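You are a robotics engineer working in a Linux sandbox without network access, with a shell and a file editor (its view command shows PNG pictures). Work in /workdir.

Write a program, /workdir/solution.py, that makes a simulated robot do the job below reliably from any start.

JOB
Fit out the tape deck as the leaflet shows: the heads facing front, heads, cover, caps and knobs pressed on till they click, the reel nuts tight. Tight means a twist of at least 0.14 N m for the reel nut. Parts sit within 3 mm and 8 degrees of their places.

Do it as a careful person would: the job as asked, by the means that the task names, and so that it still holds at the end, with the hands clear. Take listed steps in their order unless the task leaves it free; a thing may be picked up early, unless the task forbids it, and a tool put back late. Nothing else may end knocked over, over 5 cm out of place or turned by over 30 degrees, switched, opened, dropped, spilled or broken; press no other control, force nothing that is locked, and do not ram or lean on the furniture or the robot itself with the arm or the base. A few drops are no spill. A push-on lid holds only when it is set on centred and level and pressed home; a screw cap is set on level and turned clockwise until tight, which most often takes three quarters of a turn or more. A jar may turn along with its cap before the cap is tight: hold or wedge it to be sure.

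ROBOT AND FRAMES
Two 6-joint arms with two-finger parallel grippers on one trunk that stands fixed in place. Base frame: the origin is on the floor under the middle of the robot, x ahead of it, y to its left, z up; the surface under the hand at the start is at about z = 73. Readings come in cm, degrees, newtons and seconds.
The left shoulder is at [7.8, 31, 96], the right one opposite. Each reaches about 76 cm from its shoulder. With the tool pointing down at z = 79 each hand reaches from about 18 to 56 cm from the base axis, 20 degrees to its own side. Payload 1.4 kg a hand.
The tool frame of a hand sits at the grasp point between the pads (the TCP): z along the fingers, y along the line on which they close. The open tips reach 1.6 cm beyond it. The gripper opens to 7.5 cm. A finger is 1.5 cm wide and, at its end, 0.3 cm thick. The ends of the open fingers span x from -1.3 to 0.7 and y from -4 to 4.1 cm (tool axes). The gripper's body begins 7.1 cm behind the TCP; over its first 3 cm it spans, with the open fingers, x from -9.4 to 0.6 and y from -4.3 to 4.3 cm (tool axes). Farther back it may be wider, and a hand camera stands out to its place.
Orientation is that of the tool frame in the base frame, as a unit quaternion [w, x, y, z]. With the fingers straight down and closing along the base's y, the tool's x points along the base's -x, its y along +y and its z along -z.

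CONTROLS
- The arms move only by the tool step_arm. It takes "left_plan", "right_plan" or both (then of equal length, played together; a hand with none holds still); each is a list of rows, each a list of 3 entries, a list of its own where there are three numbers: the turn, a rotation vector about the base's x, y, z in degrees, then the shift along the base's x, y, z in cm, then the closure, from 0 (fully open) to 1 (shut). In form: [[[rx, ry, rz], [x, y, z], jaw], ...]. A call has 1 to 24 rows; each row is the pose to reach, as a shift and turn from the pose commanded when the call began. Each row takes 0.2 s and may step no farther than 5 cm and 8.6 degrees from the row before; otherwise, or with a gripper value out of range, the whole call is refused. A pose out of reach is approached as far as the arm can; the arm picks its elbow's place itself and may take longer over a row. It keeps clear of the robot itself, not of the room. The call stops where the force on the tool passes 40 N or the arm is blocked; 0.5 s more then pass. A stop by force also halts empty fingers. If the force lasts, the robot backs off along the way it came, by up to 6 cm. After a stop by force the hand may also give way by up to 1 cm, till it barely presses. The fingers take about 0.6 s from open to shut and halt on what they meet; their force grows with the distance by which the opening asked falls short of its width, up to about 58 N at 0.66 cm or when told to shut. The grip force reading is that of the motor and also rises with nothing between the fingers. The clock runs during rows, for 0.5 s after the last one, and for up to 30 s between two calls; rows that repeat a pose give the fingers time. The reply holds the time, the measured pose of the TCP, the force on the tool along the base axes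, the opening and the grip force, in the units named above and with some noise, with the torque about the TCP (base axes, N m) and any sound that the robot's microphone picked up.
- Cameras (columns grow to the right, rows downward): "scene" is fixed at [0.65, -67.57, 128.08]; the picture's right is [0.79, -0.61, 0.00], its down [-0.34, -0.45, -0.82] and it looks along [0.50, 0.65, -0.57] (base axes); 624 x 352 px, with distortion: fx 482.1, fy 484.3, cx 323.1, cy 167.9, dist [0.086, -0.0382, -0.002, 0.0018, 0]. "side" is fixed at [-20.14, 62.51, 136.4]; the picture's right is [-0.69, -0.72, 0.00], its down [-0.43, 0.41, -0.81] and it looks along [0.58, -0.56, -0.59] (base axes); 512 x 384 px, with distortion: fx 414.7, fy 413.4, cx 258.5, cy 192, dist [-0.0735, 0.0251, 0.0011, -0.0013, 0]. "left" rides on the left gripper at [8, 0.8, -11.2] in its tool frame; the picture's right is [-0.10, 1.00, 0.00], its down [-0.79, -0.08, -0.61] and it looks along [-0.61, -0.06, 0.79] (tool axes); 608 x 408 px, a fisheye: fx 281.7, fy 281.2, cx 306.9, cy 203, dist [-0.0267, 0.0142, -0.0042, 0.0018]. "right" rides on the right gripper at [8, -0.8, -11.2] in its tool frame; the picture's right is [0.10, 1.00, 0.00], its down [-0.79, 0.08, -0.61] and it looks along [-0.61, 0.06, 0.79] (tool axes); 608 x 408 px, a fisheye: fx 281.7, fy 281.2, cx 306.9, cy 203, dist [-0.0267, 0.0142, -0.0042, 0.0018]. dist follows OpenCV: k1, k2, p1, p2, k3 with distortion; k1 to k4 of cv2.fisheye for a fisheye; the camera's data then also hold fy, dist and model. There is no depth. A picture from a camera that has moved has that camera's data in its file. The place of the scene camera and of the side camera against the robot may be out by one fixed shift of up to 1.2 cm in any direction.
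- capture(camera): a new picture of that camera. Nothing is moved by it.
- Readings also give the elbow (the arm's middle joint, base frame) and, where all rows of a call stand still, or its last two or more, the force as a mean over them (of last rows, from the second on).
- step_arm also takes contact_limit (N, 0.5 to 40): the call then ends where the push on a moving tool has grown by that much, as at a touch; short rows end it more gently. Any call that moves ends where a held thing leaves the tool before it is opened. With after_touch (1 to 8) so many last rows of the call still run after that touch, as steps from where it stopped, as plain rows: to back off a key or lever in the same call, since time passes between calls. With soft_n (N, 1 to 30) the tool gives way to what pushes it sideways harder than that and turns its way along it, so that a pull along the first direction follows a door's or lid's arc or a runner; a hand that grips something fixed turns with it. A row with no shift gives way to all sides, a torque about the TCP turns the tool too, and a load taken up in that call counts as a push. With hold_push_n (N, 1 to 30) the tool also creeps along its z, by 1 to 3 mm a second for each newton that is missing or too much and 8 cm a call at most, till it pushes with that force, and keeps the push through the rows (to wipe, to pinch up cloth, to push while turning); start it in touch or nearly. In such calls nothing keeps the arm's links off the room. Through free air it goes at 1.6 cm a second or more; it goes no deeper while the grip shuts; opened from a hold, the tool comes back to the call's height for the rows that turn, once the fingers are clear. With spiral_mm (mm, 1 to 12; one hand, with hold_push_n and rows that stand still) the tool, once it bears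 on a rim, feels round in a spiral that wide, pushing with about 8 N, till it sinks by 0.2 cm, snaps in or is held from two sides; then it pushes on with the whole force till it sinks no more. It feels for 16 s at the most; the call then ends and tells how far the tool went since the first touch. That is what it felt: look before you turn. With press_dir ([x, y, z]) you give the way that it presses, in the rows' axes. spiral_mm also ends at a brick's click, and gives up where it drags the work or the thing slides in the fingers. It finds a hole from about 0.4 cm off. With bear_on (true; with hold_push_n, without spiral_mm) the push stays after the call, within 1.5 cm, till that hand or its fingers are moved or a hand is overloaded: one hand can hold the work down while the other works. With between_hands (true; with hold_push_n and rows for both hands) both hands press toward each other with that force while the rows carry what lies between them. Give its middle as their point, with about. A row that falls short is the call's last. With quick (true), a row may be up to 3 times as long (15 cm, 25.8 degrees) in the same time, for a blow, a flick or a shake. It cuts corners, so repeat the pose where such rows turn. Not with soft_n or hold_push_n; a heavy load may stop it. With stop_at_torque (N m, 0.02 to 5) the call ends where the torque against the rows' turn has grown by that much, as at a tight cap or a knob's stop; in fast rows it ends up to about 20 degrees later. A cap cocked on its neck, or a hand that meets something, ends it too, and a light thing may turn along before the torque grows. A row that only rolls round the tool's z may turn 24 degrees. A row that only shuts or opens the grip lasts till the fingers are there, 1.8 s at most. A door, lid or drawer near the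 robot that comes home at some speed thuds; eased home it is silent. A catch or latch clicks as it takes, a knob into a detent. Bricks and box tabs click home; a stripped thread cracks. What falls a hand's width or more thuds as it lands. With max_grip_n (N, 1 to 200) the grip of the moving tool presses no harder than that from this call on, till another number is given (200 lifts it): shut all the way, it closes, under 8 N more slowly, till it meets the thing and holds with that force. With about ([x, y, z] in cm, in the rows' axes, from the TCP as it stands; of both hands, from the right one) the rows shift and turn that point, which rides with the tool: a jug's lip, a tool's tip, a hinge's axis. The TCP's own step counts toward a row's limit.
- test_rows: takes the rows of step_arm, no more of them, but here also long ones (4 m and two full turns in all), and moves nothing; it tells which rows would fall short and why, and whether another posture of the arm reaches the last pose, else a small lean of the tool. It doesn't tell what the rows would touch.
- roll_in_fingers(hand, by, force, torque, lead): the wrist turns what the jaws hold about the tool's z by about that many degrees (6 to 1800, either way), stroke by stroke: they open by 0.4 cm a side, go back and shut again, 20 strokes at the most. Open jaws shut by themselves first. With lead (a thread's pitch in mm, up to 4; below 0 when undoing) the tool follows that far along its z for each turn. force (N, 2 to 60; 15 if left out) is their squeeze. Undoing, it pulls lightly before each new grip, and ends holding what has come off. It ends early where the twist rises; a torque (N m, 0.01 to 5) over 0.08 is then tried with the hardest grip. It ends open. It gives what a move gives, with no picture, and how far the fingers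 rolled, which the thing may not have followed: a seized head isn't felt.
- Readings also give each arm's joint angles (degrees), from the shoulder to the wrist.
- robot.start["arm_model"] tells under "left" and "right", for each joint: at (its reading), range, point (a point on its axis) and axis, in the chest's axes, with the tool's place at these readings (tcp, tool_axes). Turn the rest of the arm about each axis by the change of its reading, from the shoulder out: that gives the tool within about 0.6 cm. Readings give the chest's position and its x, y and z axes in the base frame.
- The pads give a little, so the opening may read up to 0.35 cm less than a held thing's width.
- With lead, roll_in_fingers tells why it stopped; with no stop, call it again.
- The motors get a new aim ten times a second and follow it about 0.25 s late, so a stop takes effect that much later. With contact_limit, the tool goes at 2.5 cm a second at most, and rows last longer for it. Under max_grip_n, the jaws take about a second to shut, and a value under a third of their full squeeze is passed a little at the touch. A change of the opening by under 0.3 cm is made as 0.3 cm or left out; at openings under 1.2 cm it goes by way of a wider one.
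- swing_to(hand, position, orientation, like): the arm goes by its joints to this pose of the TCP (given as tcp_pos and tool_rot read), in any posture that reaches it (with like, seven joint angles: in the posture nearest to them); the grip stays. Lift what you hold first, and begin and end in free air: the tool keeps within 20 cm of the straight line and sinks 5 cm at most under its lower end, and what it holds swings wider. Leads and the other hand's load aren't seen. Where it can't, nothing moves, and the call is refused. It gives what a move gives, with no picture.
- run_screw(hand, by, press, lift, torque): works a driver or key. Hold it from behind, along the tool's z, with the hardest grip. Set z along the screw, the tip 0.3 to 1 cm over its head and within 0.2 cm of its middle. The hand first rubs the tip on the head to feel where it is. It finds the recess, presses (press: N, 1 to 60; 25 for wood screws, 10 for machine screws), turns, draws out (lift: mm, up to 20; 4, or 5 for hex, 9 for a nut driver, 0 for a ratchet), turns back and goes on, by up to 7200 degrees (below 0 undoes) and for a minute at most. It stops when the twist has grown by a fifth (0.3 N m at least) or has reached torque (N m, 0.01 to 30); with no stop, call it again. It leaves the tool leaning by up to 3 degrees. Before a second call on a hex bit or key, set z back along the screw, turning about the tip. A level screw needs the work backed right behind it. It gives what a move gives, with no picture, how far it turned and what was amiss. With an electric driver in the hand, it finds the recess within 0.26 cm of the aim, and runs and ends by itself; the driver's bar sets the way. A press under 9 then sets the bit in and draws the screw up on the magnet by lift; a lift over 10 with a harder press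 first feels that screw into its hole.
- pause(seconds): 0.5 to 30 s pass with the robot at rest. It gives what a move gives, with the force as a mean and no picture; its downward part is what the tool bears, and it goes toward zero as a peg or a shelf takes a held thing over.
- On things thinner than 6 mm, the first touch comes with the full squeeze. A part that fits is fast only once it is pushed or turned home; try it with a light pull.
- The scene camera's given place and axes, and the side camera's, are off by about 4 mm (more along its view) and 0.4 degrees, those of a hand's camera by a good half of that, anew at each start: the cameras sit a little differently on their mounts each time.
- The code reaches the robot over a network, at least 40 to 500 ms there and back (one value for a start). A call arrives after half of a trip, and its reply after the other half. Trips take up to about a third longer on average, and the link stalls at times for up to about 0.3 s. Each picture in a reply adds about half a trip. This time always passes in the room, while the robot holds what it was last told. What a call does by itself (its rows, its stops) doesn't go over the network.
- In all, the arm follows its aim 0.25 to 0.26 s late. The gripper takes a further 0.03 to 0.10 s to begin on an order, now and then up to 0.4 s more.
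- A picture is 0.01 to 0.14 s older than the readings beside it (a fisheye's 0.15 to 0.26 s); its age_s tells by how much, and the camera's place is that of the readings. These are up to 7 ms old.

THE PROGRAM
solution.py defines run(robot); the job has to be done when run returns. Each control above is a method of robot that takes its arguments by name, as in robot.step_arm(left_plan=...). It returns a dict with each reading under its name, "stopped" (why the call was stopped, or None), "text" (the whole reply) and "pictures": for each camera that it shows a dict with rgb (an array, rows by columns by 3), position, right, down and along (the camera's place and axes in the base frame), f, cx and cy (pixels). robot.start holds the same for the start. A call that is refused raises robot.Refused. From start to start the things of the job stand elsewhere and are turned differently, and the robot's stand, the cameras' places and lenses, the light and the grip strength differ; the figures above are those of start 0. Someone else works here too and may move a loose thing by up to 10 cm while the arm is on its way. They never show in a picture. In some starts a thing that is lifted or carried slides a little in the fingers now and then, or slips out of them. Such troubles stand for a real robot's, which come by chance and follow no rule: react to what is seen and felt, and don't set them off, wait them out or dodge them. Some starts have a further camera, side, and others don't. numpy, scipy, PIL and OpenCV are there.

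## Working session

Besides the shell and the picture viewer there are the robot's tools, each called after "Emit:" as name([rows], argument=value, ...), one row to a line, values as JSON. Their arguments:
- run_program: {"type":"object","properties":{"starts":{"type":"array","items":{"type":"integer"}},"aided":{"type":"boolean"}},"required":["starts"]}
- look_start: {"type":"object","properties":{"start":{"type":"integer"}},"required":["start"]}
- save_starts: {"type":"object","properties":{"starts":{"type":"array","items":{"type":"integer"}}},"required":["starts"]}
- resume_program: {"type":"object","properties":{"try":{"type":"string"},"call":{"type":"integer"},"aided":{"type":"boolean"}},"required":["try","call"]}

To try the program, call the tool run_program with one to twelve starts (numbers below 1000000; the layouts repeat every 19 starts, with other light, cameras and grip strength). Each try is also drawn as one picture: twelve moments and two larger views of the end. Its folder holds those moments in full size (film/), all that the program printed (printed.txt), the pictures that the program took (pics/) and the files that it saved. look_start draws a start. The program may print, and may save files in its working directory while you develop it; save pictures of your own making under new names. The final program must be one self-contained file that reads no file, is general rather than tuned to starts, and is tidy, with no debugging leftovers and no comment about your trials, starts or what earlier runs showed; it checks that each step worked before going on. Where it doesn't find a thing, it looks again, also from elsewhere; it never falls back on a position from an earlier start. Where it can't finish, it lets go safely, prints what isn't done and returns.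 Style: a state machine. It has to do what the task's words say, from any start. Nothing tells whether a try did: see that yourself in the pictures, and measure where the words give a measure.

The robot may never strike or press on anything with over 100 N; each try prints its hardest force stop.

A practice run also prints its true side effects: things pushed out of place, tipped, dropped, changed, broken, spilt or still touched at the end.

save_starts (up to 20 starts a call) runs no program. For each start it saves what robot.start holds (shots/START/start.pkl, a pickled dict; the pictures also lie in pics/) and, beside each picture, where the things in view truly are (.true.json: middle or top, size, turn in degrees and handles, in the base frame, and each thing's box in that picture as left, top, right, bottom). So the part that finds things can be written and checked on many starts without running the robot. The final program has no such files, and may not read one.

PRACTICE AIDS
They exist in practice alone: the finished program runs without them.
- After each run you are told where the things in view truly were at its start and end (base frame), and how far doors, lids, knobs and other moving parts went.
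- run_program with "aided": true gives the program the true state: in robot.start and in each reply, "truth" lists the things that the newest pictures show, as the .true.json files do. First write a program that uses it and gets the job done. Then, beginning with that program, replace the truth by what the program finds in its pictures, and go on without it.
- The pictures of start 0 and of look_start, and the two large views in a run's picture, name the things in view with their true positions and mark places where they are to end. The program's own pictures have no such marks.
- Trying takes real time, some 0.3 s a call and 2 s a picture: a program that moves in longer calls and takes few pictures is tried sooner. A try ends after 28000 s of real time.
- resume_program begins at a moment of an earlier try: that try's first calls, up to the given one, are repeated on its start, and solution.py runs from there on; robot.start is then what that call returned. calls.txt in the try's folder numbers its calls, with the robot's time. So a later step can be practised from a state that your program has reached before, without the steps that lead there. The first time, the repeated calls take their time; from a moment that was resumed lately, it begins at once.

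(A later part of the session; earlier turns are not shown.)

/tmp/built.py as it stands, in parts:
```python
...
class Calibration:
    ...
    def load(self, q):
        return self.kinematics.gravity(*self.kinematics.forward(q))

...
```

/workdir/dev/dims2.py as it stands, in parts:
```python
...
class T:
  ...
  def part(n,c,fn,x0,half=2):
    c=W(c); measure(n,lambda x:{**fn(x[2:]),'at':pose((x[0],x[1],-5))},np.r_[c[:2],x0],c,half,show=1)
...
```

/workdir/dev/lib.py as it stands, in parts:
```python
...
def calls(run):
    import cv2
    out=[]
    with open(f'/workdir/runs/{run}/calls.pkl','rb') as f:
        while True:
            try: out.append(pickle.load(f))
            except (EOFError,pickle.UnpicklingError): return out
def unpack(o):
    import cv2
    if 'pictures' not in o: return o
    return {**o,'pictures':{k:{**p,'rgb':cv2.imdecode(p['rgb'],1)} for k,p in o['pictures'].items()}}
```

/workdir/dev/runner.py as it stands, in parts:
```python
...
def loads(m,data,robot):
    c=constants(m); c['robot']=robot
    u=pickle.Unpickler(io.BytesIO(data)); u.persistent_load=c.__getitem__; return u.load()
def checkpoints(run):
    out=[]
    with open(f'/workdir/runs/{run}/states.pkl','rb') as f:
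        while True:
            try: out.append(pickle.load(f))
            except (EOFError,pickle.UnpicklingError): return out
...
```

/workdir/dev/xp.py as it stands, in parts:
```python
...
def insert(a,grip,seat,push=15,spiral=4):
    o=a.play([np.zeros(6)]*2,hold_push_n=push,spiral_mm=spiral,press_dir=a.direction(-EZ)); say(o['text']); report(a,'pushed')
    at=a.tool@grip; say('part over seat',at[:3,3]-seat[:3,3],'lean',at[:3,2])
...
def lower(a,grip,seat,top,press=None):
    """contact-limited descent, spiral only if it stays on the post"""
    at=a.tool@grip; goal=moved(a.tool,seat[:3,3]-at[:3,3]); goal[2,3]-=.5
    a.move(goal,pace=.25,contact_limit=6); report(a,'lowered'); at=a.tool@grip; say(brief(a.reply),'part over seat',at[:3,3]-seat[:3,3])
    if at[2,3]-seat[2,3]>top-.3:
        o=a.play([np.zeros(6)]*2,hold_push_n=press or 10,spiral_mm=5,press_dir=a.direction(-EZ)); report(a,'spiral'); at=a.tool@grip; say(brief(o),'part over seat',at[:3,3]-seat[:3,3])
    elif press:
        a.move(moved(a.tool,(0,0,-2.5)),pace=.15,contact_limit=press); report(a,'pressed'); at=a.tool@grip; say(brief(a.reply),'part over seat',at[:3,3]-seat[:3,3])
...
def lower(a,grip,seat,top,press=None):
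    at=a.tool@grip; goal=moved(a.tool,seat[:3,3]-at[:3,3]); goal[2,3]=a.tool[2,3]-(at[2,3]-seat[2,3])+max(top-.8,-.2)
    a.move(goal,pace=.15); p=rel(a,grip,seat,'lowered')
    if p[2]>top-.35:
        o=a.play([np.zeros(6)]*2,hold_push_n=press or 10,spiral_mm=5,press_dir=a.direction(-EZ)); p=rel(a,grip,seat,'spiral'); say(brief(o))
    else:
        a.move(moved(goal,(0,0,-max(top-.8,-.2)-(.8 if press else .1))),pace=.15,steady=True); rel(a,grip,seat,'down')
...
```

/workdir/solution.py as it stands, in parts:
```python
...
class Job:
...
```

```bash
cd /workdir; cat > /tmp/s2.py <<'E'
import sys,time,importlib.util; sys.path.insert(0,'/workdir/dev')
import lib, runner
spec=importlib.util.spec_from_file_location('sol','/workdir/solution.py'); S=importlib.util.module_from_spec(spec); sys.modules['sol']=S; spec.loader.exec_module(S)
S.time.sleep=lambda s:None
class Loose:
    """replays, repeating the last reply where the program makes a call more"""
    class Refused(Exception): pass
    def __init__(s,run,n): s.c=lib.calls(run); s.n=n; s.start=lib.unpack(s.c[0][2]); s.extra=0; s.hold=False
    def __getattr__(s,name):
        def call(**kw):
            if s.c[s.n+1][0]==name and not s.hold: s.n+=1; return lib.unpack(s.c[s.n][2])
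            s.extra+=1
            key=[k for k in kw if k.endswith('_plan')]
            if s.hold: print('   extra',[r[1] for r in kw[key[0]]])
            return lib.unpack([c for c in s.c[:s.n+1] if c[0]==name and (not key or key[0] in c[1])][-1][2])
        return call
def at(run,n,state):
    k,name,data=[c for c in runner.checkpoints(run) if c[0]==n and c[1]==state][-1]; r=Loose(run,k); job,_=runner.loads(S,data,r); return job,r
orig=S.Job.level_with_rim
def wrapped(self,view,motion):
    self.robot.hold=True; out=orig(self,view,motion); self.robot.hold=False; print('   dz',(out-motion)[:3,3]); return out
S.Job.level_with_rim=wrapped
for run,n,state in [('023_start2064',424,'PICK'),('023_start2083',409,'PICK'),('023_start2059',432,'PICK'),('023_start2064',361,'PICK'),('023_start2059',65,'PICK')]+[('023_start2064',c[0],c[1]) for c in runner.checkpoints('023_start2064') if c[1] in('DRAG','PUT_DOWN')]:
    job,r=at(run,n,state)
    try: print(run,n,state,job.part.name,'->',getattr(job,state.lower())(),r.n,r.extra)
    except S.Trouble as e: print(run,n,state,'trouble',e)
E
timeout 200 python /tmp/s2.py; python -W error -c "import ast;ast.parse(open('solution.py').read())"; grep -n "# dev\|note(" solution.py | grep -v "self.note\|def note"
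```

```text
   extra [[0.058, -0.136, -0.28]]
   extra [[0.058, -0.136, -0.28]]
   extra [[0.058, -0.136, -0.28]]
   dz [ 0.    0.   -0.12]
023_start2064 424 PICK reel -> State.ENTER 435 3
   extra [[0.225, -0.205, -0.322]]
   extra [[0.225, -0.205, -0.322]]
   extra [[0.225, -0.205, -0.322]]
   dz [ 0.    0.   -0.16]
023_start2083 409 PICK trouble the fingers did not get hold of the reel
   extra [[0.01, 0.044, -1.782], [0.019, 0.088, -3.565]]
   extra [[0.019, 0.088, -3.565]]
   extra [[0.019, 0.088, -3.565]]
   dz [0. 0. 0.]
023_start2059 432 PICK reel -> State.ENTER 445 3
023_start2064 361 PICK reel table -> State.FIND 364 0
023_start2059 65 PICK record head -> State.PUT_DOWN 73 0
023_start2064 43 PUT_DOWN play head -> State.PLAN 51 0
023_start2064 275 PUT_DOWN cover -> State.PLAN 282 0
023_start2064 417 PUT_DOWN reel nut -> State.PLAN 424 0
023_start2064 461 PUT_DOWN reel nut -> State.PLAN 468 0
Exception ignored in: <_io.FileIO name='solution.py' mode='rb' closefd=True>
Traceback (most recent call last):
  File "<string>", line 1, in <module>
ResourceWarning: unclosed file <_io.TextIOWrapper name='solution.py' mode='r' encoding='UTF-8'>
```

```bash
cd /workdir; cp solution.py dev/solution_025.py
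```

```text
(no output)
```

Emit:
run_program(starts=[2074,2102,2109,2111,2112,2116,2117,2120,2121,2122,2124,2127])

```text
start 2074: the program ran to its end; ended at 1374 s after 625 calls; force stops 0; side effects: none; picture: runs/025_start2074/film.png
truly, at the start (base frame, cm): tape deck middle [54.4, -7.3, 78.7], turned -90.0 degrees; reel table middle [64.4, 16.2, 74.7], turned -90.0 degrees; full tape reel middle [62.4, 28.2, 77.7], turned -90.0 degrees; reel table middle [64.4, -30.8, 74.7], turned -90.0 degrees; empty tape reel middle [62.4, -42.8, 77.7], turned -90.0 degrees; guide roller middle [48.2, 37.1, 73.8], turned 94.0 degrees; guide roller middle [38.0, -16.7, 74.3], turned -112.0 degrees; pinch roller middle [48.3, -40.0, 74.7], turned -30.0 degrees; capstan sleeve middle [52.8, -34.8, 75.0], turned 83.0 degrees; reel nut middle [56.9, 15.5, 74.7], turned -90.0 degrees; reel nut middle [56.9, -30.1, 74.7], turned -90.0 degrees; roller cap middle [49.9, 20.7, 74.7], turned -90.0 degrees; roller cap middle [43.7, -29.5, 74.7], turned -90.0 degrees; roller cap middle [43.7, -35.3, 74.7], turned -90.0 degrees; control knob middle [49.9, 26.5, 74.7], turned -90.0 degrees; control knob middle [49.9, 32.3, 74.7], turned -90.0 degrees
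truly, at the end (base frame, cm): tape deck middle [54.4, -7.3, 78.7], turned -90.0 degrees; reel table middle [59.4, 1.1, 80.0], turned -120.0 degrees; full tape reel middle [59.4, 1.2, 81.4], turned 173.0 degrees; reel table middle [59.4, -15.8, 80.0], turned -60.0 degrees; empty tape reel middle [59.4, -15.8, 81.4], turned -49.0 degrees; guide roller middle [49.9, 6.7, 80.1], turned -8.0 degrees; guide roller middle [49.9, -21.5, 80.1], turned -158.0 degrees; pinch roller middle [47.2, -16.7, 80.1], turned 0.0 degrees; capstan sleeve middle [49.8, -16.7, 80.4], turned 98.0 degrees; reel nut middle [59.4, 1.2, 82.9], turned -133.0 degrees; reel nut middle [59.4, -15.8, 82.9], turned -74.0 degrees; roller cap middle [49.9, 6.7, 81.7], turned -105.0 degrees; roller cap middle [47.2, -16.7, 81.7], turned -75.0 degrees; roller cap middle [49.9, -21.5, 81.7], turned -60.0 degrees; control knob middle [44.2, -2.3, 80.2], turned -116.0 degrees; control knob middle [44.2, 2.2, 80.2], turned -124.0 degrees
The tape deck is fitted out.

start 2102: the program ran to its end; ended at 1399 s after 691 calls; force stops 0; side effects: none; picture: runs/025_start2102/film.png
truly, at the start (base frame, cm): tape deck middle [38.8, 0.5, 78.7], turned 177.0 degrees; reel table middle [51.2, 22.1, 74.7], turned 112.0 degrees; full tape reel middle [47.4, 38.2, 77.7], turned -90.0 degrees; reel table middle [50.8, -23.9, 74.7], turned -74.0 degrees; empty tape reel middle [47.4, -32.8, 77.7], turned -90.0 degrees; guide roller middle [27.7, 48.6, 73.8], turned 92.0 degrees; guide roller middle [39.7, -43.1, 73.8], turned -99.0 degrees; pinch roller middle [36.6, -24.7, 74.7], turned 102.0 degrees; capstan sleeve middle [26.5, -33.9, 75.0], turned -85.0 degrees; reel nut middle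 [41.9, 25.5, 74.7], turned -90.0 degrees; reel nut middle [41.9, -20.1, 74.7], turned -90.0 degrees; roller cap middle [34.9, 30.7, 74.7], turned -90.0 degrees; roller cap middle [28.7, -19.5, 74.7], turned -90.0 degrees; roller cap middle [27.6, -26.6, 74.7], turned 151.0 degrees; control knob middle [34.9, 36.5, 74.7], turned -90.0 degrees; control knob middle [33.8, 43.7, 74.7], turned 54.0 degrees
truly, at the end (base frame, cm): tape deck middle [38.8, 0.5, 78.7], turned 176.0 degrees; reel table middle [30.0, -3.9, 80.0], turned 76.0 degrees; full tape reel middle [47.0, -5.0, 81.4], turned -130.0 degrees; reel table middle [47.1, -5.0, 80.0], turned -124.0 degrees; empty tape reel middle [30.0, -4.0, 81.4], turned 56.0 degrees; guide roller middle [24.9, 5.9, 80.1], turned -73.0 degrees; guide roller middle [53.1, 4.2, 80.1], turned -133.0 degrees; pinch roller middle [29.9, 8.3, 80.1], turned 146.0 degrees; capstan sleeve middle [29.7, 5.7, 80.4], turned -133.0 degrees; reel nut middle [30.0, -3.9, 82.9], turned -139.0 degrees; reel nut middle [47.0, -5.0, 82.9], turned -87.0 degrees; roller cap middle [29.9, 8.3, 81.7], turned -153.0 degrees; roller cap middle [53.1, 4.2, 81.7], turned -65.0 degrees; roller cap middle [24.9, 5.9, 81.7], turned -167.0 degrees; control knob middle [53.4, 9.8, 80.2], turned 162.0 degrees; control knob middle [48.9, 10.1, 80.2], turned -9.0 degrees
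The tape deck is fitted out.

start 2109: the program ran to its end; ended at 1109 s after 603 calls; force stops 0; side effects: none; picture: runs/025_start2109/film.png
truly, at the start (base frame, cm): tape deck middle [44.4, 7.7, 78.7], turned -90.0 degrees; reel table middle [54.4, 31.2, 74.7], turned -90.0 degrees; full tape reel middle [52.4, 43.2, 77.7], turned -90.0 degrees; reel table middle [45.9, -20.8, 74.7], turned 85.0 degrees; empty tape reel middle [52.4, -27.8, 77.7], turned -90.0 degrees; guide roller middle [47.4, 35.3, 74.7], turned 56.0 degrees; guide roller middle [27.7, -22.9, 74.2], turned -114.0 degrees; pinch roller middle [53.2, -15.5, 74.7], turned 0.0 degrees; capstan sleeve middle [38.7, -16.6, 75.0], turned 85.0 degrees; reel nut middle [46.9, 30.5, 74.7], turned -90.0 degrees; reel nut middle [46.9, -15.1, 74.7], turned -90.0 degrees; roller cap middle [39.9, 35.7, 74.7], turned -90.0 degrees; roller cap middle [33.7, -14.5, 74.7], turned -90.0 degrees; roller cap middle [33.7, -20.3, 74.7], turned -90.0 degrees; control knob middle [39.9, 41.5, 74.7], turned -90.0 degrees; control knob middle [39.9, 47.3, 74.7], turned -90.0 degrees
truly, at the end (base frame, cm): tape deck middle [44.4, 7.7, 78.7], turned -90.0 degrees; reel table middle [49.3, 16.2, 80.0], turned -18.0 degrees; full tape reel middle [49.4, 16.2, 81.4], turned -137.0 degrees; reel table middle [49.4, -0.8, 80.0], turned 161.0 degrees; empty tape reel middle [49.4, -0.9, 81.4], turned -59.0 degrees; guide roller middle [39.9, 21.7, 80.1], turned 142.0 degrees; guide roller middle [39.9, -6.5, 80.1], turned -158.0 degrees; pinch roller middle [37.1, -1.7, 80.1], turned -9.0 degrees; capstan sleeve middle [39.8, -1.7, 80.4], turned 100.0 degrees; reel nut middle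 [49.4, 16.2, 82.9], turned -104.0 degrees; reel nut middle [49.4, -0.8, 82.9], turned -76.0 degrees; roller cap middle [39.9, 21.7, 81.7], turned -103.0 degrees; roller cap middle [37.2, -1.7, 81.7], turned -60.0 degrees; roller cap middle [39.9, -6.5, 81.7], turned -75.0 degrees; control knob middle [34.2, 12.7, 80.2], turned -120.0 degrees; control knob middle [34.2, 17.2, 80.2], turned -135.0 degrees
The tape deck is fitted out.

start 2111: the program ran to its end; ended at 923 s after 506 calls; force stops 0; side effects: none; picture: runs/025_start2111/film.png
truly, at the start (base frame, cm): tape deck middle [44.4, 7.7, 78.7], turned -90.0 degrees; reel table middle [54.0, 32.0, 74.7], turned -156.0 degrees; full tape reel middle [52.4, 43.2, 77.7], turned -90.0 degrees; reel table middle [57.4, -19.3, 74.7], turned 85.0 degrees; empty tape reel middle [52.4, -27.8, 77.7], turned -90.0 degrees; guide roller middle [27.4, 33.6, 73.8], turned -35.0 degrees; guide roller middle [39.9, -14.5, 74.7], turned -90.0 degrees; pinch roller middle [36.6, -25.2, 74.7], turned 24.0 degrees; capstan sleeve middle [44.9, -22.5, 75.0], turned -52.0 degrees; reel nut middle [47.3, 31.8, 74.7], turned 13.0 degrees; reel nut middle [46.9, -15.1, 74.7], turned -90.0 degrees; roller cap middle [38.1, 37.0, 74.7], turned -124.0 degrees; roller cap middle [34.2, -13.4, 74.7], turned 46.0 degrees; roller cap middle [33.7, -20.3, 74.7], turned -90.0 degrees; control knob middle [39.9, 41.5, 74.7], turned -90.0 degrees; control knob middle [39.9, 47.3, 74.7], turned -90.0 degrees
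truly, at the end (base frame, cm): tape deck middle [44.4, 7.7, 78.7], turned -90.0 degrees; reel table middle [49.4, 16.2, 80.0], turned -113.0 degrees; full tape reel middle [52.4, 43.2, 77.7], turned -90.0 degrees; reel table middle [61.3, -20.4, 74.3], turned 110.0 degrees; empty tape reel middle [52.4, -27.9, 77.7], turned -87.0 degrees; guide roller middle [39.9, 21.7, 80.1], turned -49.0 degrees; guide roller middle [39.9, -6.5, 80.1], turned -82.0 degrees; pinch roller middle [37.2, -1.7, 80.1], turned 24.0 degrees; capstan sleeve middle [39.8, -1.7, 80.4], turned -157.0 degrees; reel nut middle [47.3, 31.8, 74.7], turned 13.0 degrees; reel nut middle [46.9, -15.1, 74.7], turned -90.0 degrees; roller cap middle [39.9, 21.7, 81.7], turned -154.0 degrees; roller cap middle [37.2, -1.7, 81.7], turned 46.0 degrees; roller cap middle [39.9, -6.5, 81.7], turned -75.0 degrees; control knob middle [34.2, 12.7, 80.2], turned -120.0 degrees; control knob middle [34.2, 21.7, 80.2], turned -135.0 degrees
Setback: the fingers did not get hold of the reel table.
Setback: no way was found to take the reel table.
Setback: no way was found to take the reel table.
Setback: no way was found to take the reel table.
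Setback: no way was found to take the reel table.
Setback: no way was found to take the reel table.
Setback: no way was found to take the reel table.
Setback: no way was found to take the reel table.
Setback: no way was found to take the reel table.
Setback: no way was found to take the reel table.
Not done: right reel table, full reel, empty reel, left reel nut, right reel nut. The last trouble: no way was found to take the reel table.

start 2112: the program ran to its end; ended at 1188 s after 668 calls; force stops 0; side effects: none; picture: runs/025_start2112/film.png
truly, at the start (base frame, cm): tape deck middle [54.4, -7.3, 78.7], turned -90.0 degrees; reel table middle [64.4, 16.2, 74.7], turned -90.0 degrees; full tape reel middle [62.4, 28.2, 77.7], turned -90.0 degrees; reel table middle [64.4, -30.8, 74.7], turned -90.0 degrees; empty tape reel middle [62.4, -42.8, 77.7], turned -90.0 degrees; guide roller middle [48.2, 37.1, 73.8], turned 94.0 degrees; guide roller middle [38.0, -16.7, 74.3], turned -112.0 degrees; pinch roller middle [48.3, -40.0, 74.7], turned -30.0 degrees; capstan sleeve middle [52.8, -34.8, 75.0], turned 83.0 degrees; reel nut middle [56.9, 15.5, 74.7], turned -90.0 degrees; reel nut middle [56.9, -30.1, 74.7], turned -90.0 degrees; roller cap middle [49.9, 20.7, 74.7], turned -90.0 degrees; roller cap middle [43.7, -29.5, 74.7], turned -90.0 degrees; roller cap middle [43.7, -35.3, 74.7], turned -90.0 degrees; control knob middle [49.9, 26.5, 74.7], turned -90.0 degrees; control knob middle [49.9, 32.3, 74.7], turned -90.0 degrees
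truly, at the end (base frame, cm): tape deck middle [54.4, -7.3, 78.7], turned -90.0 degrees; reel table middle [59.4, 1.2, 80.0], turned -120.0 degrees; full tape reel middle [59.4, 1.2, 81.4], turned 168.0 degrees; reel table middle [59.5, -15.8, 80.0], turned -72.0 degrees; empty tape reel middle [59.5, -15.8, 81.4], turned -54.0 degrees; guide roller middle [49.9, 6.7, 80.1], turned -12.0 degrees; guide roller middle [50.0, -21.5, 80.1], turned -158.0 degrees; pinch roller middle [47.2, -16.7, 80.1], turned 0.0 degrees; capstan sleeve middle [49.9, -16.7, 80.4], turned -167.0 degrees; reel nut middle [59.4, 1.2, 82.9], turned -112.0 degrees; reel nut middle [59.4, -15.8, 82.9], turned -74.0 degrees; roller cap middle [49.9, 6.7, 81.7], turned -119.0 degrees; roller cap middle [47.2, -16.7, 81.7], turned -75.0 degrees; roller cap middle [49.9, -21.5, 81.7], turned -60.0 degrees; control knob middle [44.2, -2.3, 80.2], turned -116.0 degrees; control knob middle [44.2, 2.2, 80.2], turned -125.0 degrees
The tape deck is fitted out.

start 2116: the program ran to its end; ended at 1327 s after 730 calls; force stops 0; side effects: none; picture: runs/025_start2116/film.png
truly, at the start (base frame, cm): tape deck middle [54.4, -7.3, 78.7], turned -90.0 degrees; reel table middle [63.4, 19.5, 74.7], turned -10.0 degrees; full tape reel middle [62.4, 28.2, 77.7], turned -90.0 degrees; reel table middle [66.1, -33.5, 74.7], turned -43.0 degrees; empty tape reel middle [62.4, -42.8, 77.7], turned -90.0 degrees; guide roller middle [36.6, 29.3, 74.1], turned 91.0 degrees; guide roller middle [49.9, -29.5, 74.7], turned -90.0 degrees; pinch roller middle [42.1, -40.8, 74.7], turned 93.0 degrees; capstan sleeve middle [46.4, -43.2, 75.0], turned 152.0 degrees; reel nut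 middle [56.9, 15.5, 74.7], turned -90.0 degrees; reel nut middle [56.9, -30.1, 74.7], turned -90.0 degrees; roller cap middle [47.9, 22.2, 74.7], turned 54.0 degrees; roller cap middle [43.7, -29.5, 74.7], turned -90.0 degrees; roller cap middle [43.7, -35.3, 74.7], turned -90.0 degrees; control knob middle [49.9, 26.5, 74.7], turned -90.0 degrees; control knob middle [48.8, 33.6, 74.7], turned 145.0 degrees
truly, at the end (base frame, cm): tape deck middle [54.4, -7.3, 78.7], turned -90.0 degrees; reel table middle [59.4, 1.2, 80.0], turned -45.0 degrees; full tape reel middle [59.4, 1.3, 81.4], turned -144.0 degrees; reel table middle [59.4, -15.8, 80.0], turned -7.0 degrees; empty tape reel middle [59.4, -15.8, 81.4], turned -43.0 degrees; guide roller middle [49.9, 6.7, 80.1], turned 112.0 degrees; guide roller middle [49.9, -21.5, 80.1], turned -75.0 degrees; pinch roller middle [47.2, -16.7, 80.1], turned 123.0 degrees; capstan sleeve middle [49.8, -16.7, 80.4], turned 170.0 degrees; reel nut middle [59.4, 1.2, 82.9], turned -97.0 degrees; reel nut middle [59.4, -15.8, 82.9], turned -75.0 degrees; roller cap middle [49.9, 6.7, 81.7], turned 39.0 degrees; roller cap middle [47.2, -16.7, 81.7], turned -76.0 degrees; roller cap middle [49.9, -21.5, 81.7], turned -60.0 degrees; control knob middle [44.2, -2.3, 80.2], turned -137.0 degrees; control knob middle [44.2, 6.7, 80.2], turned 120.0 degrees
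Setback: the fingers did not get hold of the guide roller.
The tape deck is fitted out.

start 2117: the program ran to its end; ended at 1183 s after 639 calls; force stops 0; side effects: none; picture: runs/025_start2117/film.png
truly, at the start (base frame, cm): tape deck middle [38.9, 6.6, 78.7], turned 1.0 degrees; reel table middle [51.1, 28.6, 74.7], turned -130.0 degrees; full tape reel middle [47.4, 43.2, 77.7], turned -90.0 degrees; reel table middle [49.4, -15.8, 74.7], turned -90.0 degrees; empty tape reel middle [47.4, -27.8, 77.7], turned -90.0 degrees; guide roller middle [40.4, 49.7, 74.7], turned -15.0 degrees; guide roller middle [33.0, -13.6, 74.7], turned -129.0 degrees; pinch roller middle [39.3, -27.4, 74.7], turned -84.0 degrees; capstan sleeve middle [43.6, -21.6, 75.0], turned -174.0 degrees; reel nut middle [41.0, 29.0, 74.7], turned 17.0 degrees; reel nut middle [41.9, -15.1, 74.7], turned -90.0 degrees; roller cap middle [34.9, 35.7, 74.7], turned -90.0 degrees; roller cap middle [28.7, -14.5, 74.7], turned -90.0 degrees; roller cap middle [27.6, -19.5, 74.7], turned 71.0 degrees; control knob middle [34.9, 41.5, 74.7], turned -90.0 degrees; control knob middle [34.9, 47.3, 74.7], turned -90.0 degrees
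truly, at the end (base frame, cm): tape deck middle [38.9, 6.6, 78.7], turned 1.0 degrees; full tape reel middle [30.3, 11.5, 81.4], turned -160.0 degrees; reel table middle [30.4, 11.5, 80.0], turned -61.0 degrees; empty tape reel middle [47.3, 11.8, 81.4], turned 58.0 degrees; guide roller middle [53.2, 2.4, 80.1], turned -29.0 degrees; guide roller middle [25.0, 1.8, 80.1], turned -104.0 degrees; pinch roller middle [48.5, -0.4, 80.1], turned -22.0 degrees; capstan sleeve middle [48.4, 2.3, 80.4], turned -158.0 degrees; reel nut middle [47.3, 11.8, 82.9], turned -7.0 degrees; reel nut middle [30.3, 11.5, 82.9], turned -59.0 degrees; roller cap middle [53.2, 2.4, 81.7], turned 151.0 degrees; roller cap middle [48.5, -0.4, 81.7], turned -74.0 degrees; roller cap middle [25.0, 1.8, 81.7], turned 115.0 degrees; control knob middle [29.6, -3.8, 80.2], turned -164.0 degrees; control knob middle [34.1, -3.7, 80.2], turned -164.0 degrees; control knob middle [25.1, -3.9, 80.2], turned -99.0 degrees
Setback: the left arm was stopped on its way.
The tape deck is fitted out.

start 2120: the program ran to its end; ended at 1090 s after 594 calls; force stops 0; side effects: none; picture: runs/025_start2120/film.png
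truly, at the start (base frame, cm): tape deck middle [49.4, 12.7, 78.7], turned -90.0 degrees; reel table middle [59.4, 36.2, 74.7], turned -90.0 degrees; full tape reel middle [57.4, 48.2, 77.7], turned -90.0 degrees; reel table middle [59.4, -10.8, 74.7], turned -90.0 degrees; empty tape reel middle [57.4, -22.8, 77.7], turned -90.0 degrees; guide roller middle [49.6, 46.3, 74.7], turned 174.0 degrees; guide roller middle [33.0, -2.4, 74.3], turned -148.0 degrees; pinch roller middle [49.6, -18.2, 74.7], turned -176.0 degrees; capstan sleeve middle [35.4, -19.2, 75.0], turned 119.0 degrees; reel nut middle [50.2, 34.4, 74.7], turned -61.0 degrees; reel nut middle [50.6, -11.9, 74.7], turned -97.0 degrees; roller cap middle [44.9, 40.7, 74.7], turned -90.0 degrees; roller cap middle [38.7, -9.5, 74.7], turned -90.0 degrees; roller cap middle [39.6, -16.3, 74.7], turned 38.0 degrees; control knob middle [44.9, 46.5, 74.7], turned -90.0 degrees; control knob middle [45.8, 51.7, 74.7], turned -59.0 degrees
truly, at the end (base frame, cm): tape deck middle [49.4, 12.7, 78.7], turned -90.0 degrees; reel table middle [54.4, 21.2, 80.0], turned -117.0 degrees; full tape reel middle [54.3, 21.2, 81.4], turned -143.0 degrees; reel table middle [54.4, 4.2, 80.0], turned -108.0 degrees; empty tape reel middle [54.4, 4.2, 81.4], turned -70.0 degrees; guide roller middle [44.9, 26.7, 80.1], turned 99.0 degrees; guide roller middle [44.9, -1.5, 80.1], turned 142.0 degrees; pinch roller middle [42.2, 3.3, 80.1], turned -118.0 degrees; capstan sleeve middle [44.7, 3.3, 80.4], turned 165.0 degrees; reel nut middle [54.4, 21.2, 82.9], turned -61.0 degrees; reel nut middle [54.4, 4.2, 82.9], turned -112.0 degrees; roller cap middle [44.9, 26.7, 81.7], turned -106.0 degrees; roller cap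 middle [42.2, 3.3, 81.7], turned -90.0 degrees; roller cap middle [44.9, -1.5, 81.7], turned 39.0 degrees; control knob middle [39.2, 17.7, 80.2], turned -120.0 degrees; control knob middle [39.2, 22.2, 80.2], turned -105.0 degrees
The tape deck is fitted out.

start 2121: the program ran to its end; ended at 1485 s after 676 calls; force stops 0; side effects: none; picture: runs/025_start2121/film.png
truly, at the start (base frame, cm): tape deck middle [38.8, 0.5, 78.7], turned 176.0 degrees; reel table middle [51.2, 22.1, 74.7], turned 112.0 degrees; full tape reel middle [47.4, 38.2, 77.7], turned -90.0 degrees; reel table middle [50.8, -23.9, 74.7], turned -74.0 degrees; empty tape reel middle [47.4, -32.8, 77.7], turned -90.0 degrees; guide roller middle [27.8, 48.6, 73.8], turned 92.0 degrees; guide roller middle [39.7, -43.1, 73.8], turned -99.0 degrees; pinch roller middle [36.6, -24.7, 74.7], turned 102.0 degrees; capstan sleeve middle [26.5, -33.9, 75.0], turned -85.0 degrees; reel nut middle [41.9, 25.5, 74.7], turned -90.0 degrees; reel nut middle [41.9, -20.1, 74.7], turned -90.0 degrees; roller cap middle [34.9, 30.7, 74.7], turned -90.0 degrees; roller cap middle [28.7, -19.5, 74.7], turned -90.0 degrees; roller cap middle [27.6, -26.6, 74.7], turned 151.0 degrees; control knob middle [34.9, 36.5, 74.7], turned -90.0 degrees; control knob middle [33.8, 43.7, 74.7], turned 53.0 degrees
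truly, at the end (base frame, cm): tape deck middle [38.8, 0.5, 78.7], turned 176.0 degrees; reel table middle [30.0, -3.9, 80.0], turned 76.0 degrees; full tape reel middle [47.0, -5.0, 81.4], turned -132.0 degrees; reel table middle [47.1, -5.0, 80.0], turned -124.0 degrees; empty tape reel middle [30.0, -3.9, 81.4], turned 55.0 degrees; guide roller middle [24.9, 5.9, 80.1], turned -62.0 degrees; guide roller middle [53.1, 4.1, 80.1], turned -133.0 degrees; pinch roller middle [29.9, 8.2, 80.1], turned 143.0 degrees; capstan sleeve middle [29.7, 5.7, 80.4], turned -133.0 degrees; reel nut middle [30.0, -4.0, 82.9], turned -138.0 degrees; reel nut middle [47.0, -5.0, 82.9], turned -87.0 degrees; roller cap middle [29.9, 8.3, 81.7], turned -153.0 degrees; roller cap middle [53.1, 4.1, 81.7], turned -49.0 degrees; roller cap middle [24.9, 5.9, 81.7], turned -168.0 degrees; control knob middle [53.4, 9.8, 80.2], turned 162.0 degrees; control knob middle [48.9, 10.1, 80.2], turned -9.0 degrees
The tape deck is fitted out.

start 2122: the program ran to its end; ended at 1145 s after 603 calls; force stops 0; side effects: none; picture: runs/025_start2122/film.png
truly, at the start (base frame, cm): tape deck middle [44.4, 7.7, 78.7], turned -90.0 degrees; reel table middle [52.9, 33.5, 74.7], turned -35.0 degrees; full tape reel middle [52.4, 43.2, 77.7], turned -90.0 degrees; reel table middle [39.6, -19.7, 74.7], turned 29.0 degrees; empty tape reel middle [52.4, -27.8, 77.7], turned -90.0 degrees; guide roller middle [29.1, 53.3, 73.8], turned 0.0 degrees; guide roller middle [27.8, -2.6, 74.2], turned -82.0 degrees; pinch roller middle [48.9, -36.2, 74.4], turned 100.0 degrees; capstan sleeve middle [29.6, -17.6, 75.0], turned 88.0 degrees; reel nut middle [46.0,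 28.5, 74.7], turned 95.0 degrees; reel nut middle [46.9, -15.1, 74.7], turned -90.0 degrees; roller cap middle [39.9, 35.7, 74.7], turned -90.0 degrees; roller cap middle [33.7, -14.5, 74.7], turned -90.0 degrees; roller cap middle [33.4, -21.3, 74.7], turned 15.0 degrees; control knob middle [39.9, 41.5, 74.7], turned -90.0 degrees; control knob middle [39.9, 47.3, 74.7], turned -90.0 degrees
truly, at the end (base frame, cm): tape deck middle [44.4, 7.7, 78.7], turned -90.0 degrees; reel table middle [49.4, 16.2, 80.0], turned 11.0 degrees; full tape reel middle [49.4, 16.2, 81.4], turned -137.0 degrees; reel table middle [49.4, -0.7, 80.0], turned -2.0 degrees; empty tape reel middle [49.4, -0.8, 81.4], turned -60.0 degrees; guide roller middle [39.9, 21.8, 80.1], turned -61.0 degrees; guide roller middle [39.9, -6.5, 80.1], turned 36.0 degrees; pinch roller middle [37.2, -1.7, 80.1], turned -154.0 degrees; capstan sleeve middle [39.8, -1.7, 80.4], turned 120.0 degrees; reel nut middle [49.4, 16.2, 82.9], turned 20.0 degrees; reel nut middle [49.4, -0.8, 82.9], turned -81.0 degrees; roller cap middle [39.9, 21.7, 81.7], turned -104.0 degrees; roller cap middle [37.2, -1.7, 81.7], turned -59.0 degrees; roller cap middle [39.9, -6.5, 81.7], turned 30.0 degrees; control knob middle [34.2, 12.7, 80.2], turned -120.0 degrees; control knob middle [34.2, 21.7, 80.2], turned -136.0 degrees
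The tape deck is fitted out.

start 2124: the program ran to its end; ended at 1185 s after 601 calls; force stops 0; side effects: none; picture: runs/025_start2124/film.png
truly, at the start (base frame, cm): tape deck middle [54.4, 12.7, 78.7], turned -90.0 degrees; reel table middle [64.4, 36.2, 74.7], turned -90.0 degrees; full tape reel middle [62.4, 48.2, 77.7], turned -90.0 degrees; reel table middle [63.6, -11.4, 74.7], turned 78.0 degrees; empty tape reel middle [62.4, -22.8, 77.7], turned -90.0 degrees; guide roller middle [36.8, 46.3, 73.8], turned 100.0 degrees; guide roller middle [37.1, -8.3, 73.8], turned -174.0 degrees; pinch roller middle [46.5, -20.2, 74.7], turned 166.0 degrees; capstan sleeve middle [53.0, -22.1, 75.0], turned -138.0 degrees; reel nut middle [56.9, 35.5, 74.7], turned -90.0 degrees; reel nut middle [56.9, -10.1, 74.7], turned -90.0 degrees; roller cap middle [49.9, 40.7, 74.7], turned -90.0 degrees; roller cap middle [43.7, -9.5, 74.7], turned -90.0 degrees; roller cap middle [43.7, -15.3, 74.7], turned -90.0 degrees; control knob middle [49.9, 46.5, 74.7], turned -90.0 degrees; control knob middle [49.9, 52.3, 74.7], turned -90.0 degrees
truly, at the end (base frame, cm): tape deck middle [54.4, 12.7, 78.7], turned -90.0 degrees; reel table middle [59.4, 21.2, 80.0], turned -103.0 degrees; full tape reel middle [59.3, 21.3, 81.4], turned -135.0 degrees; reel table middle [59.4, 4.3, 80.0], turned 121.0 degrees; empty tape reel middle [59.4, 4.2, 81.4], turned -71.0 degrees; guide roller middle [49.9, 26.8, 80.1], turned 85.0 degrees; guide roller middle [49.9, -1.5, 80.1], turned -146.0 degrees; pinch roller middle [47.2, 3.3, 80.1], turned 166.0 degrees; capstan sleeve middle [49.8, 3.3, 80.4], turned -138.0 degrees; reel nut middle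 [59.4, 21.2, 82.9], turned -105.0 degrees; reel nut middle [59.4, 4.2, 82.9], turned -77.0 degrees; roller cap middle [49.9, 26.7, 81.7], turned -105.0 degrees; roller cap middle [47.2, 3.3, 81.7], turned -90.0 degrees; roller cap middle [49.9, -1.5, 81.7], turned -74.0 degrees; control knob middle [44.2, 17.7, 80.2], turned -119.0 degrees; control knob middle [44.2, 26.7, 80.2], turned -120.0 degrees
The tape deck is fitted out.

start 2127: the program ran to its end; ended at 1291 s after 686 calls; force stops 0; side effects: none; picture: runs/025_start2127/film.png
truly, at the start (base frame, cm): tape deck middle [49.4, 12.7, 78.7], turned -90.0 degrees; reel table middle [59.4, 36.2, 74.7], turned -90.0 degrees; full tape reel middle [57.4, 48.2, 77.7], turned -90.0 degrees; reel table middle [59.8, -12.9, 74.7], turned 26.0 degrees; empty tape reel middle [57.4, -22.8, 77.7], turned -90.0 degrees; guide roller middle [32.0, 52.6, 74.1], turned 95.0 degrees; guide roller middle [31.7, -30.0, 73.8], turned -128.0 degrees; pinch roller middle [57.7, -31.3, 74.3], turned -108.0 degrees; capstan sleeve middle [52.6, -31.3, 74.1], turned 59.0 degrees; reel nut middle [53.5, 35.9, 74.7], turned 1.0 degrees; reel nut middle [52.4, -11.3, 74.7], turned 166.0 degrees; roller cap middle [44.9, 40.7, 74.7], turned -90.0 degrees; roller cap middle [38.7, -9.5, 74.7], turned -90.0 degrees; roller cap middle [38.7, -15.3, 74.7], turned -90.0 degrees; control knob middle [44.9, 46.5, 74.7], turned -90.0 degrees; control knob middle [44.9, 52.3, 74.7], turned -90.0 degrees
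truly, at the end (base frame, cm): tape deck middle [49.4, 12.7, 78.7], turned -90.0 degrees; reel table middle [54.4, 21.2, 80.0], turned -142.0 degrees; full tape reel middle [54.3, 21.2, 81.4], turned -154.0 degrees; reel table middle [54.3, 4.2, 80.0], turned -6.0 degrees; empty tape reel middle [54.4, 4.1, 81.4], turned -76.0 degrees; guide roller middle [44.9, 26.7, 80.1], turned 82.0 degrees; guide roller middle [44.9, -1.5, 80.1], turned -45.0 degrees; pinch roller middle [42.1, 3.3, 80.1], turned -1.0 degrees; capstan sleeve middle [44.8, 3.3, 80.4], turned 32.0 degrees; reel nut middle [54.4, 21.2, 82.9], turned -13.0 degrees; reel nut middle [54.4, 4.2, 82.9], turned 169.0 degrees; roller cap middle [44.9, 26.7, 81.7], turned -105.0 degrees; roller cap middle [42.2, 3.3, 81.7], turned -90.0 degrees; roller cap middle [44.9, -1.5, 81.7], turned -105.0 degrees; control knob middle [39.2, 17.7, 80.2], turned -120.0 degrees; control knob middle [39.2, 22.2, 80.2], turned -135.0 degrees
Setback: the guide roller slipped out of the fingers.
The tape deck is fitted out.
```

```bash
cd /workdir; awk '$2>560 && $2<760 {printf "%s %s %s | ", $1,$2,substr($4,1,4)} END{print ""}' runs/025_start2111/calls.txt; python - <<'E'
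import glob,os,json
d='runs/025_start2111/pics/'
fs=sorted(glob.glob(d+'*.json'),key=lambda f:int(os.path.basename(f).split('_')[0]))
for f in fs[84:112]:
    j=json.load(open(f)); print(os.path.basename(f)[:-5], j['position'], j['along'])
E
grep -A45 "== CHOOSE left reel table" runs/023_start2054/log.txt | cut -c1-170 | head -50;  python dev/ends.py 025 2074 2102 2109 2112 2116 2117 2120 2121 2122 2124 2127; cp v/a.png v/ends025.png
```

```text
375 562.0 step | 376 563.3 step | 377 564.4 step | 378 565.4 step | 379 567.9 step | 380 568.3 capt | 381 570.3 step | 382 570.8 capt | 383 577.8 step | 384 578.2 capt | 385 584.4 step | 386 585.7 step | 387 586.1 capt | 388 593.0 step | 389 593.4 capt | 390 599.7 step | 391 601.0 step | 392 601.4 capt | 393 608.2 step | 394 609.5 step | 395 609.9 capt | 396 611.8 step | 397 612.2 capt | 398 617.2 step | 399 619.5 step | 400 619.9 capt | 401 621.9 step | 402 622.3 capt | 403 629.3 step | 404 629.7 capt | 405 636.0 step | 406 637.5 step | 407 637.9 capt | 408 644.9 step | 409 646.2 step | 410 646.6 capt | 411 648.5 step | 412 648.9 capt | 413 654.6 step | 414 656.8 step | 415 657.2 capt | 416 659.3 step | 417 659.7 capt | 418 667.0 step | 419 667.4 capt | 420 673.6 step | 421 674.9 step | 422 675.3 capt | 423 682.3 step | 424 683.6 step | 425 684.0 capt | 426 689.5 step | 427 692.0 step | 428 692.4 capt | 429 700.2 step | 430 700.6 capt | 431 706.1 step | 432 708.6 step | 433 709.0 capt | 434 713.9 step | 435 720.5 step | 436 720.9 capt | 437 723.0 step | 438 723.4 capt | 439 730.1 step | 440 730.5 capt | 441 736.7 step | 442 738.0 step | 443 738.4 capt | 444 745.4 step | 445 746.7 step | 446 747.1 capt | 447 752.5 step | 448 755.0 step | 449 755.5 capt | 
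367_left [26.46, 22.39, 94.53] [0.5964, -0.4099, -0.6901]
369_left [33.08, 43.84, 90.86] [0.5422, 0.2719, -0.7951]
374_left [32.99, 43.96, 87.0] [0.5352, 0.2668, -0.8015]
378_left [26.96, 24.19, 95.07] [0.5617, -0.2086, -0.8005]
388_left [27.17, 24.2, 95.97] [0.552, -0.2038, -0.8086]
390_left [49.4, 40.4, 89.85] [0.3255, -0.6356, -0.7]
395_left [49.74, 40.26, 85.85] [0.3182, -0.6407, -0.6988]
399_left [40.26, 19.22, 97.24] [0.6775, -0.2347, -0.6971]
408_left [40.18, 19.22, 94.68] [0.6735, -0.2393, -0.6994]
411_right [59.65, -20.66, 93.16] [-0.2223, 0.2517, -0.942]
422_right [47.26, -20.17, 97.52] [0.3847, 0.3539, -0.8526]
424_right [47.92, -31.06, 94.46] [0.251, 0.7419, -0.6218]
426_right [53.8, -23.76, 91.86] [0.2599, 0.4858, -0.8345]
430_right [48.97, -14.12, 92.15] [0.602, -0.5282, -0.5988]
432_right [53.43, -23.75, 91.5] [0.268, 0.479, -0.8358]
435_right [49.19, -14.1, 92.34] [0.6004, -0.527, -0.6015]
438_right [53.35, -23.77, 91.36] [0.2671, 0.4795, -0.8359]
440_right [54.49, -28.28, 86.77] [0.2568, 0.7289, -0.6346]
444_right [48.03, -21.11, 96.85] [0.4012, 0.3624, -0.8413]
446_right [48.65, -31.98, 93.45] [0.2637, 0.733, -0.6271]
448_right [53.98, -23.78, 92.21] [0.2635, 0.4874, -0.8324]
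451_right [49.27, -14.15, 92.56] [0.5984, -0.5263, -0.604]
454_right [53.41, -23.88, 91.65] [0.2677, 0.4808, -0.835]
456_right [54.58, -28.34, 86.81] [0.2608, 0.7312, -0.6304]
460_right [48.19, -20.87, 96.76] [0.4018, 0.3582, -0.8428]
462_right [48.59, -32.04, 93.37] [0.26, 0.735, -0.6262]
464_right [53.82, -23.7, 92.29] [0.2622, 0.4804, -0.8369]
467_right [49.2, -14.09, 92.71] [0.5989, -0.531, -0.5995]
 374 == CHOOSE left reel table t 512.80
 374 == PLAN right reel table t 512.80
 374 == DRAG right reel table t 512.80
 376    swing left 1 True None [.02 .03 .08]
 377    swing right 1 True None [.04 -.13 .12]
 378    look right True [23 23] [89 95] [-.03 -.01 .05]
 378    track [-.07 .03 -.05] [.00 .00 .00] 1.21
 382    dragged [-2.0 -1.1 .00] [-1.7 .03 -.13] [1.1 5.2 2.6] snap
 384    look right True [23 23] [90 97] [.20 -.02 -.11]
 384    track [.22 -.20 -.03] [.00 .00 .00] 1.27
 384 == PLAN right reel table t 541.00
 384    clearing ()
 384 plan reel table 3.80 ((right 5.40 h132 t30 c1.0 [25. 13.] h120 t30 c0.0 ))
 384 == PICK right reel table t 541.00
 385    swing right 2 True None [-.07 -.17 .25]
 386    look right True [14 14] [94 113] [-.15 -.05 .09]
 386    track [.04 .02 .02] [.00 .00 .00] 1.33
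 388    down [.02 .03 .10] [1.3 -6.0 1.6] None
 389    shut 5.29 5.40 [-.06 .13 .10]
 390    grip [-.09 -.00 -.01] -0.47 [.42]
 391 == ENTER right reel table t 552.50
 392    swing right 2 True None [.20 -.09 .34]
 393    look right True [60 61] [187 197] [-.04 -.03 .10]
 393    grip [-.00 -.00 -.01] 0.41 [.55]
 395    hover [-.03 -.03 4.8] [.03 .06 -.05]
 396    peck [.01 -.02 3.5] 4.40 [2.8 -6.4 .82] 
 396 == PRESS right reel table t 559.50
 397    lowered [-.07 -.05 -.02] [-.30 .07 1.9] 
 397 == RELEASE right reel table t 561.00
 399 == CHECK right reel table t 563.10
 400    look right True [37 38] [170 180] [.09 .03 -.09]
 400    height [-.00 .00 -.07] [.05 -.06 .00] 1.23
 400 == CHOOSE right reel table t 563.10
 400 == PLAN full reel t 563.10
 400    clearing ()
 400 plan reel 6.30 ((left 1.20 h70 t8 c0.2 [-35.   8.] h25 t2 c0.3 ))
 400 == PICK full reel t 563.10
 401    swing right 3 True None [.13 .23 .28]
 402    swing left 1 True None [.00 .03 .33]
 403    look left True [77 86] [114 119] [-.01 -.02 -.01]
 403    track [-.03 -.06 .03] [.00 .00 .00] 1.42
 406    swing left 4 True None [-.14 -.06 -.09]
 407    look left True [75 84] [0 0] [-.03 .01 .01]
 409    down [-.03 .13 -.01] [.04 -2.2 1.8] None
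 410    shut 1.26 1.20 [-.03 .17 .02]
 411 == ENTER full reel t 589.20
```

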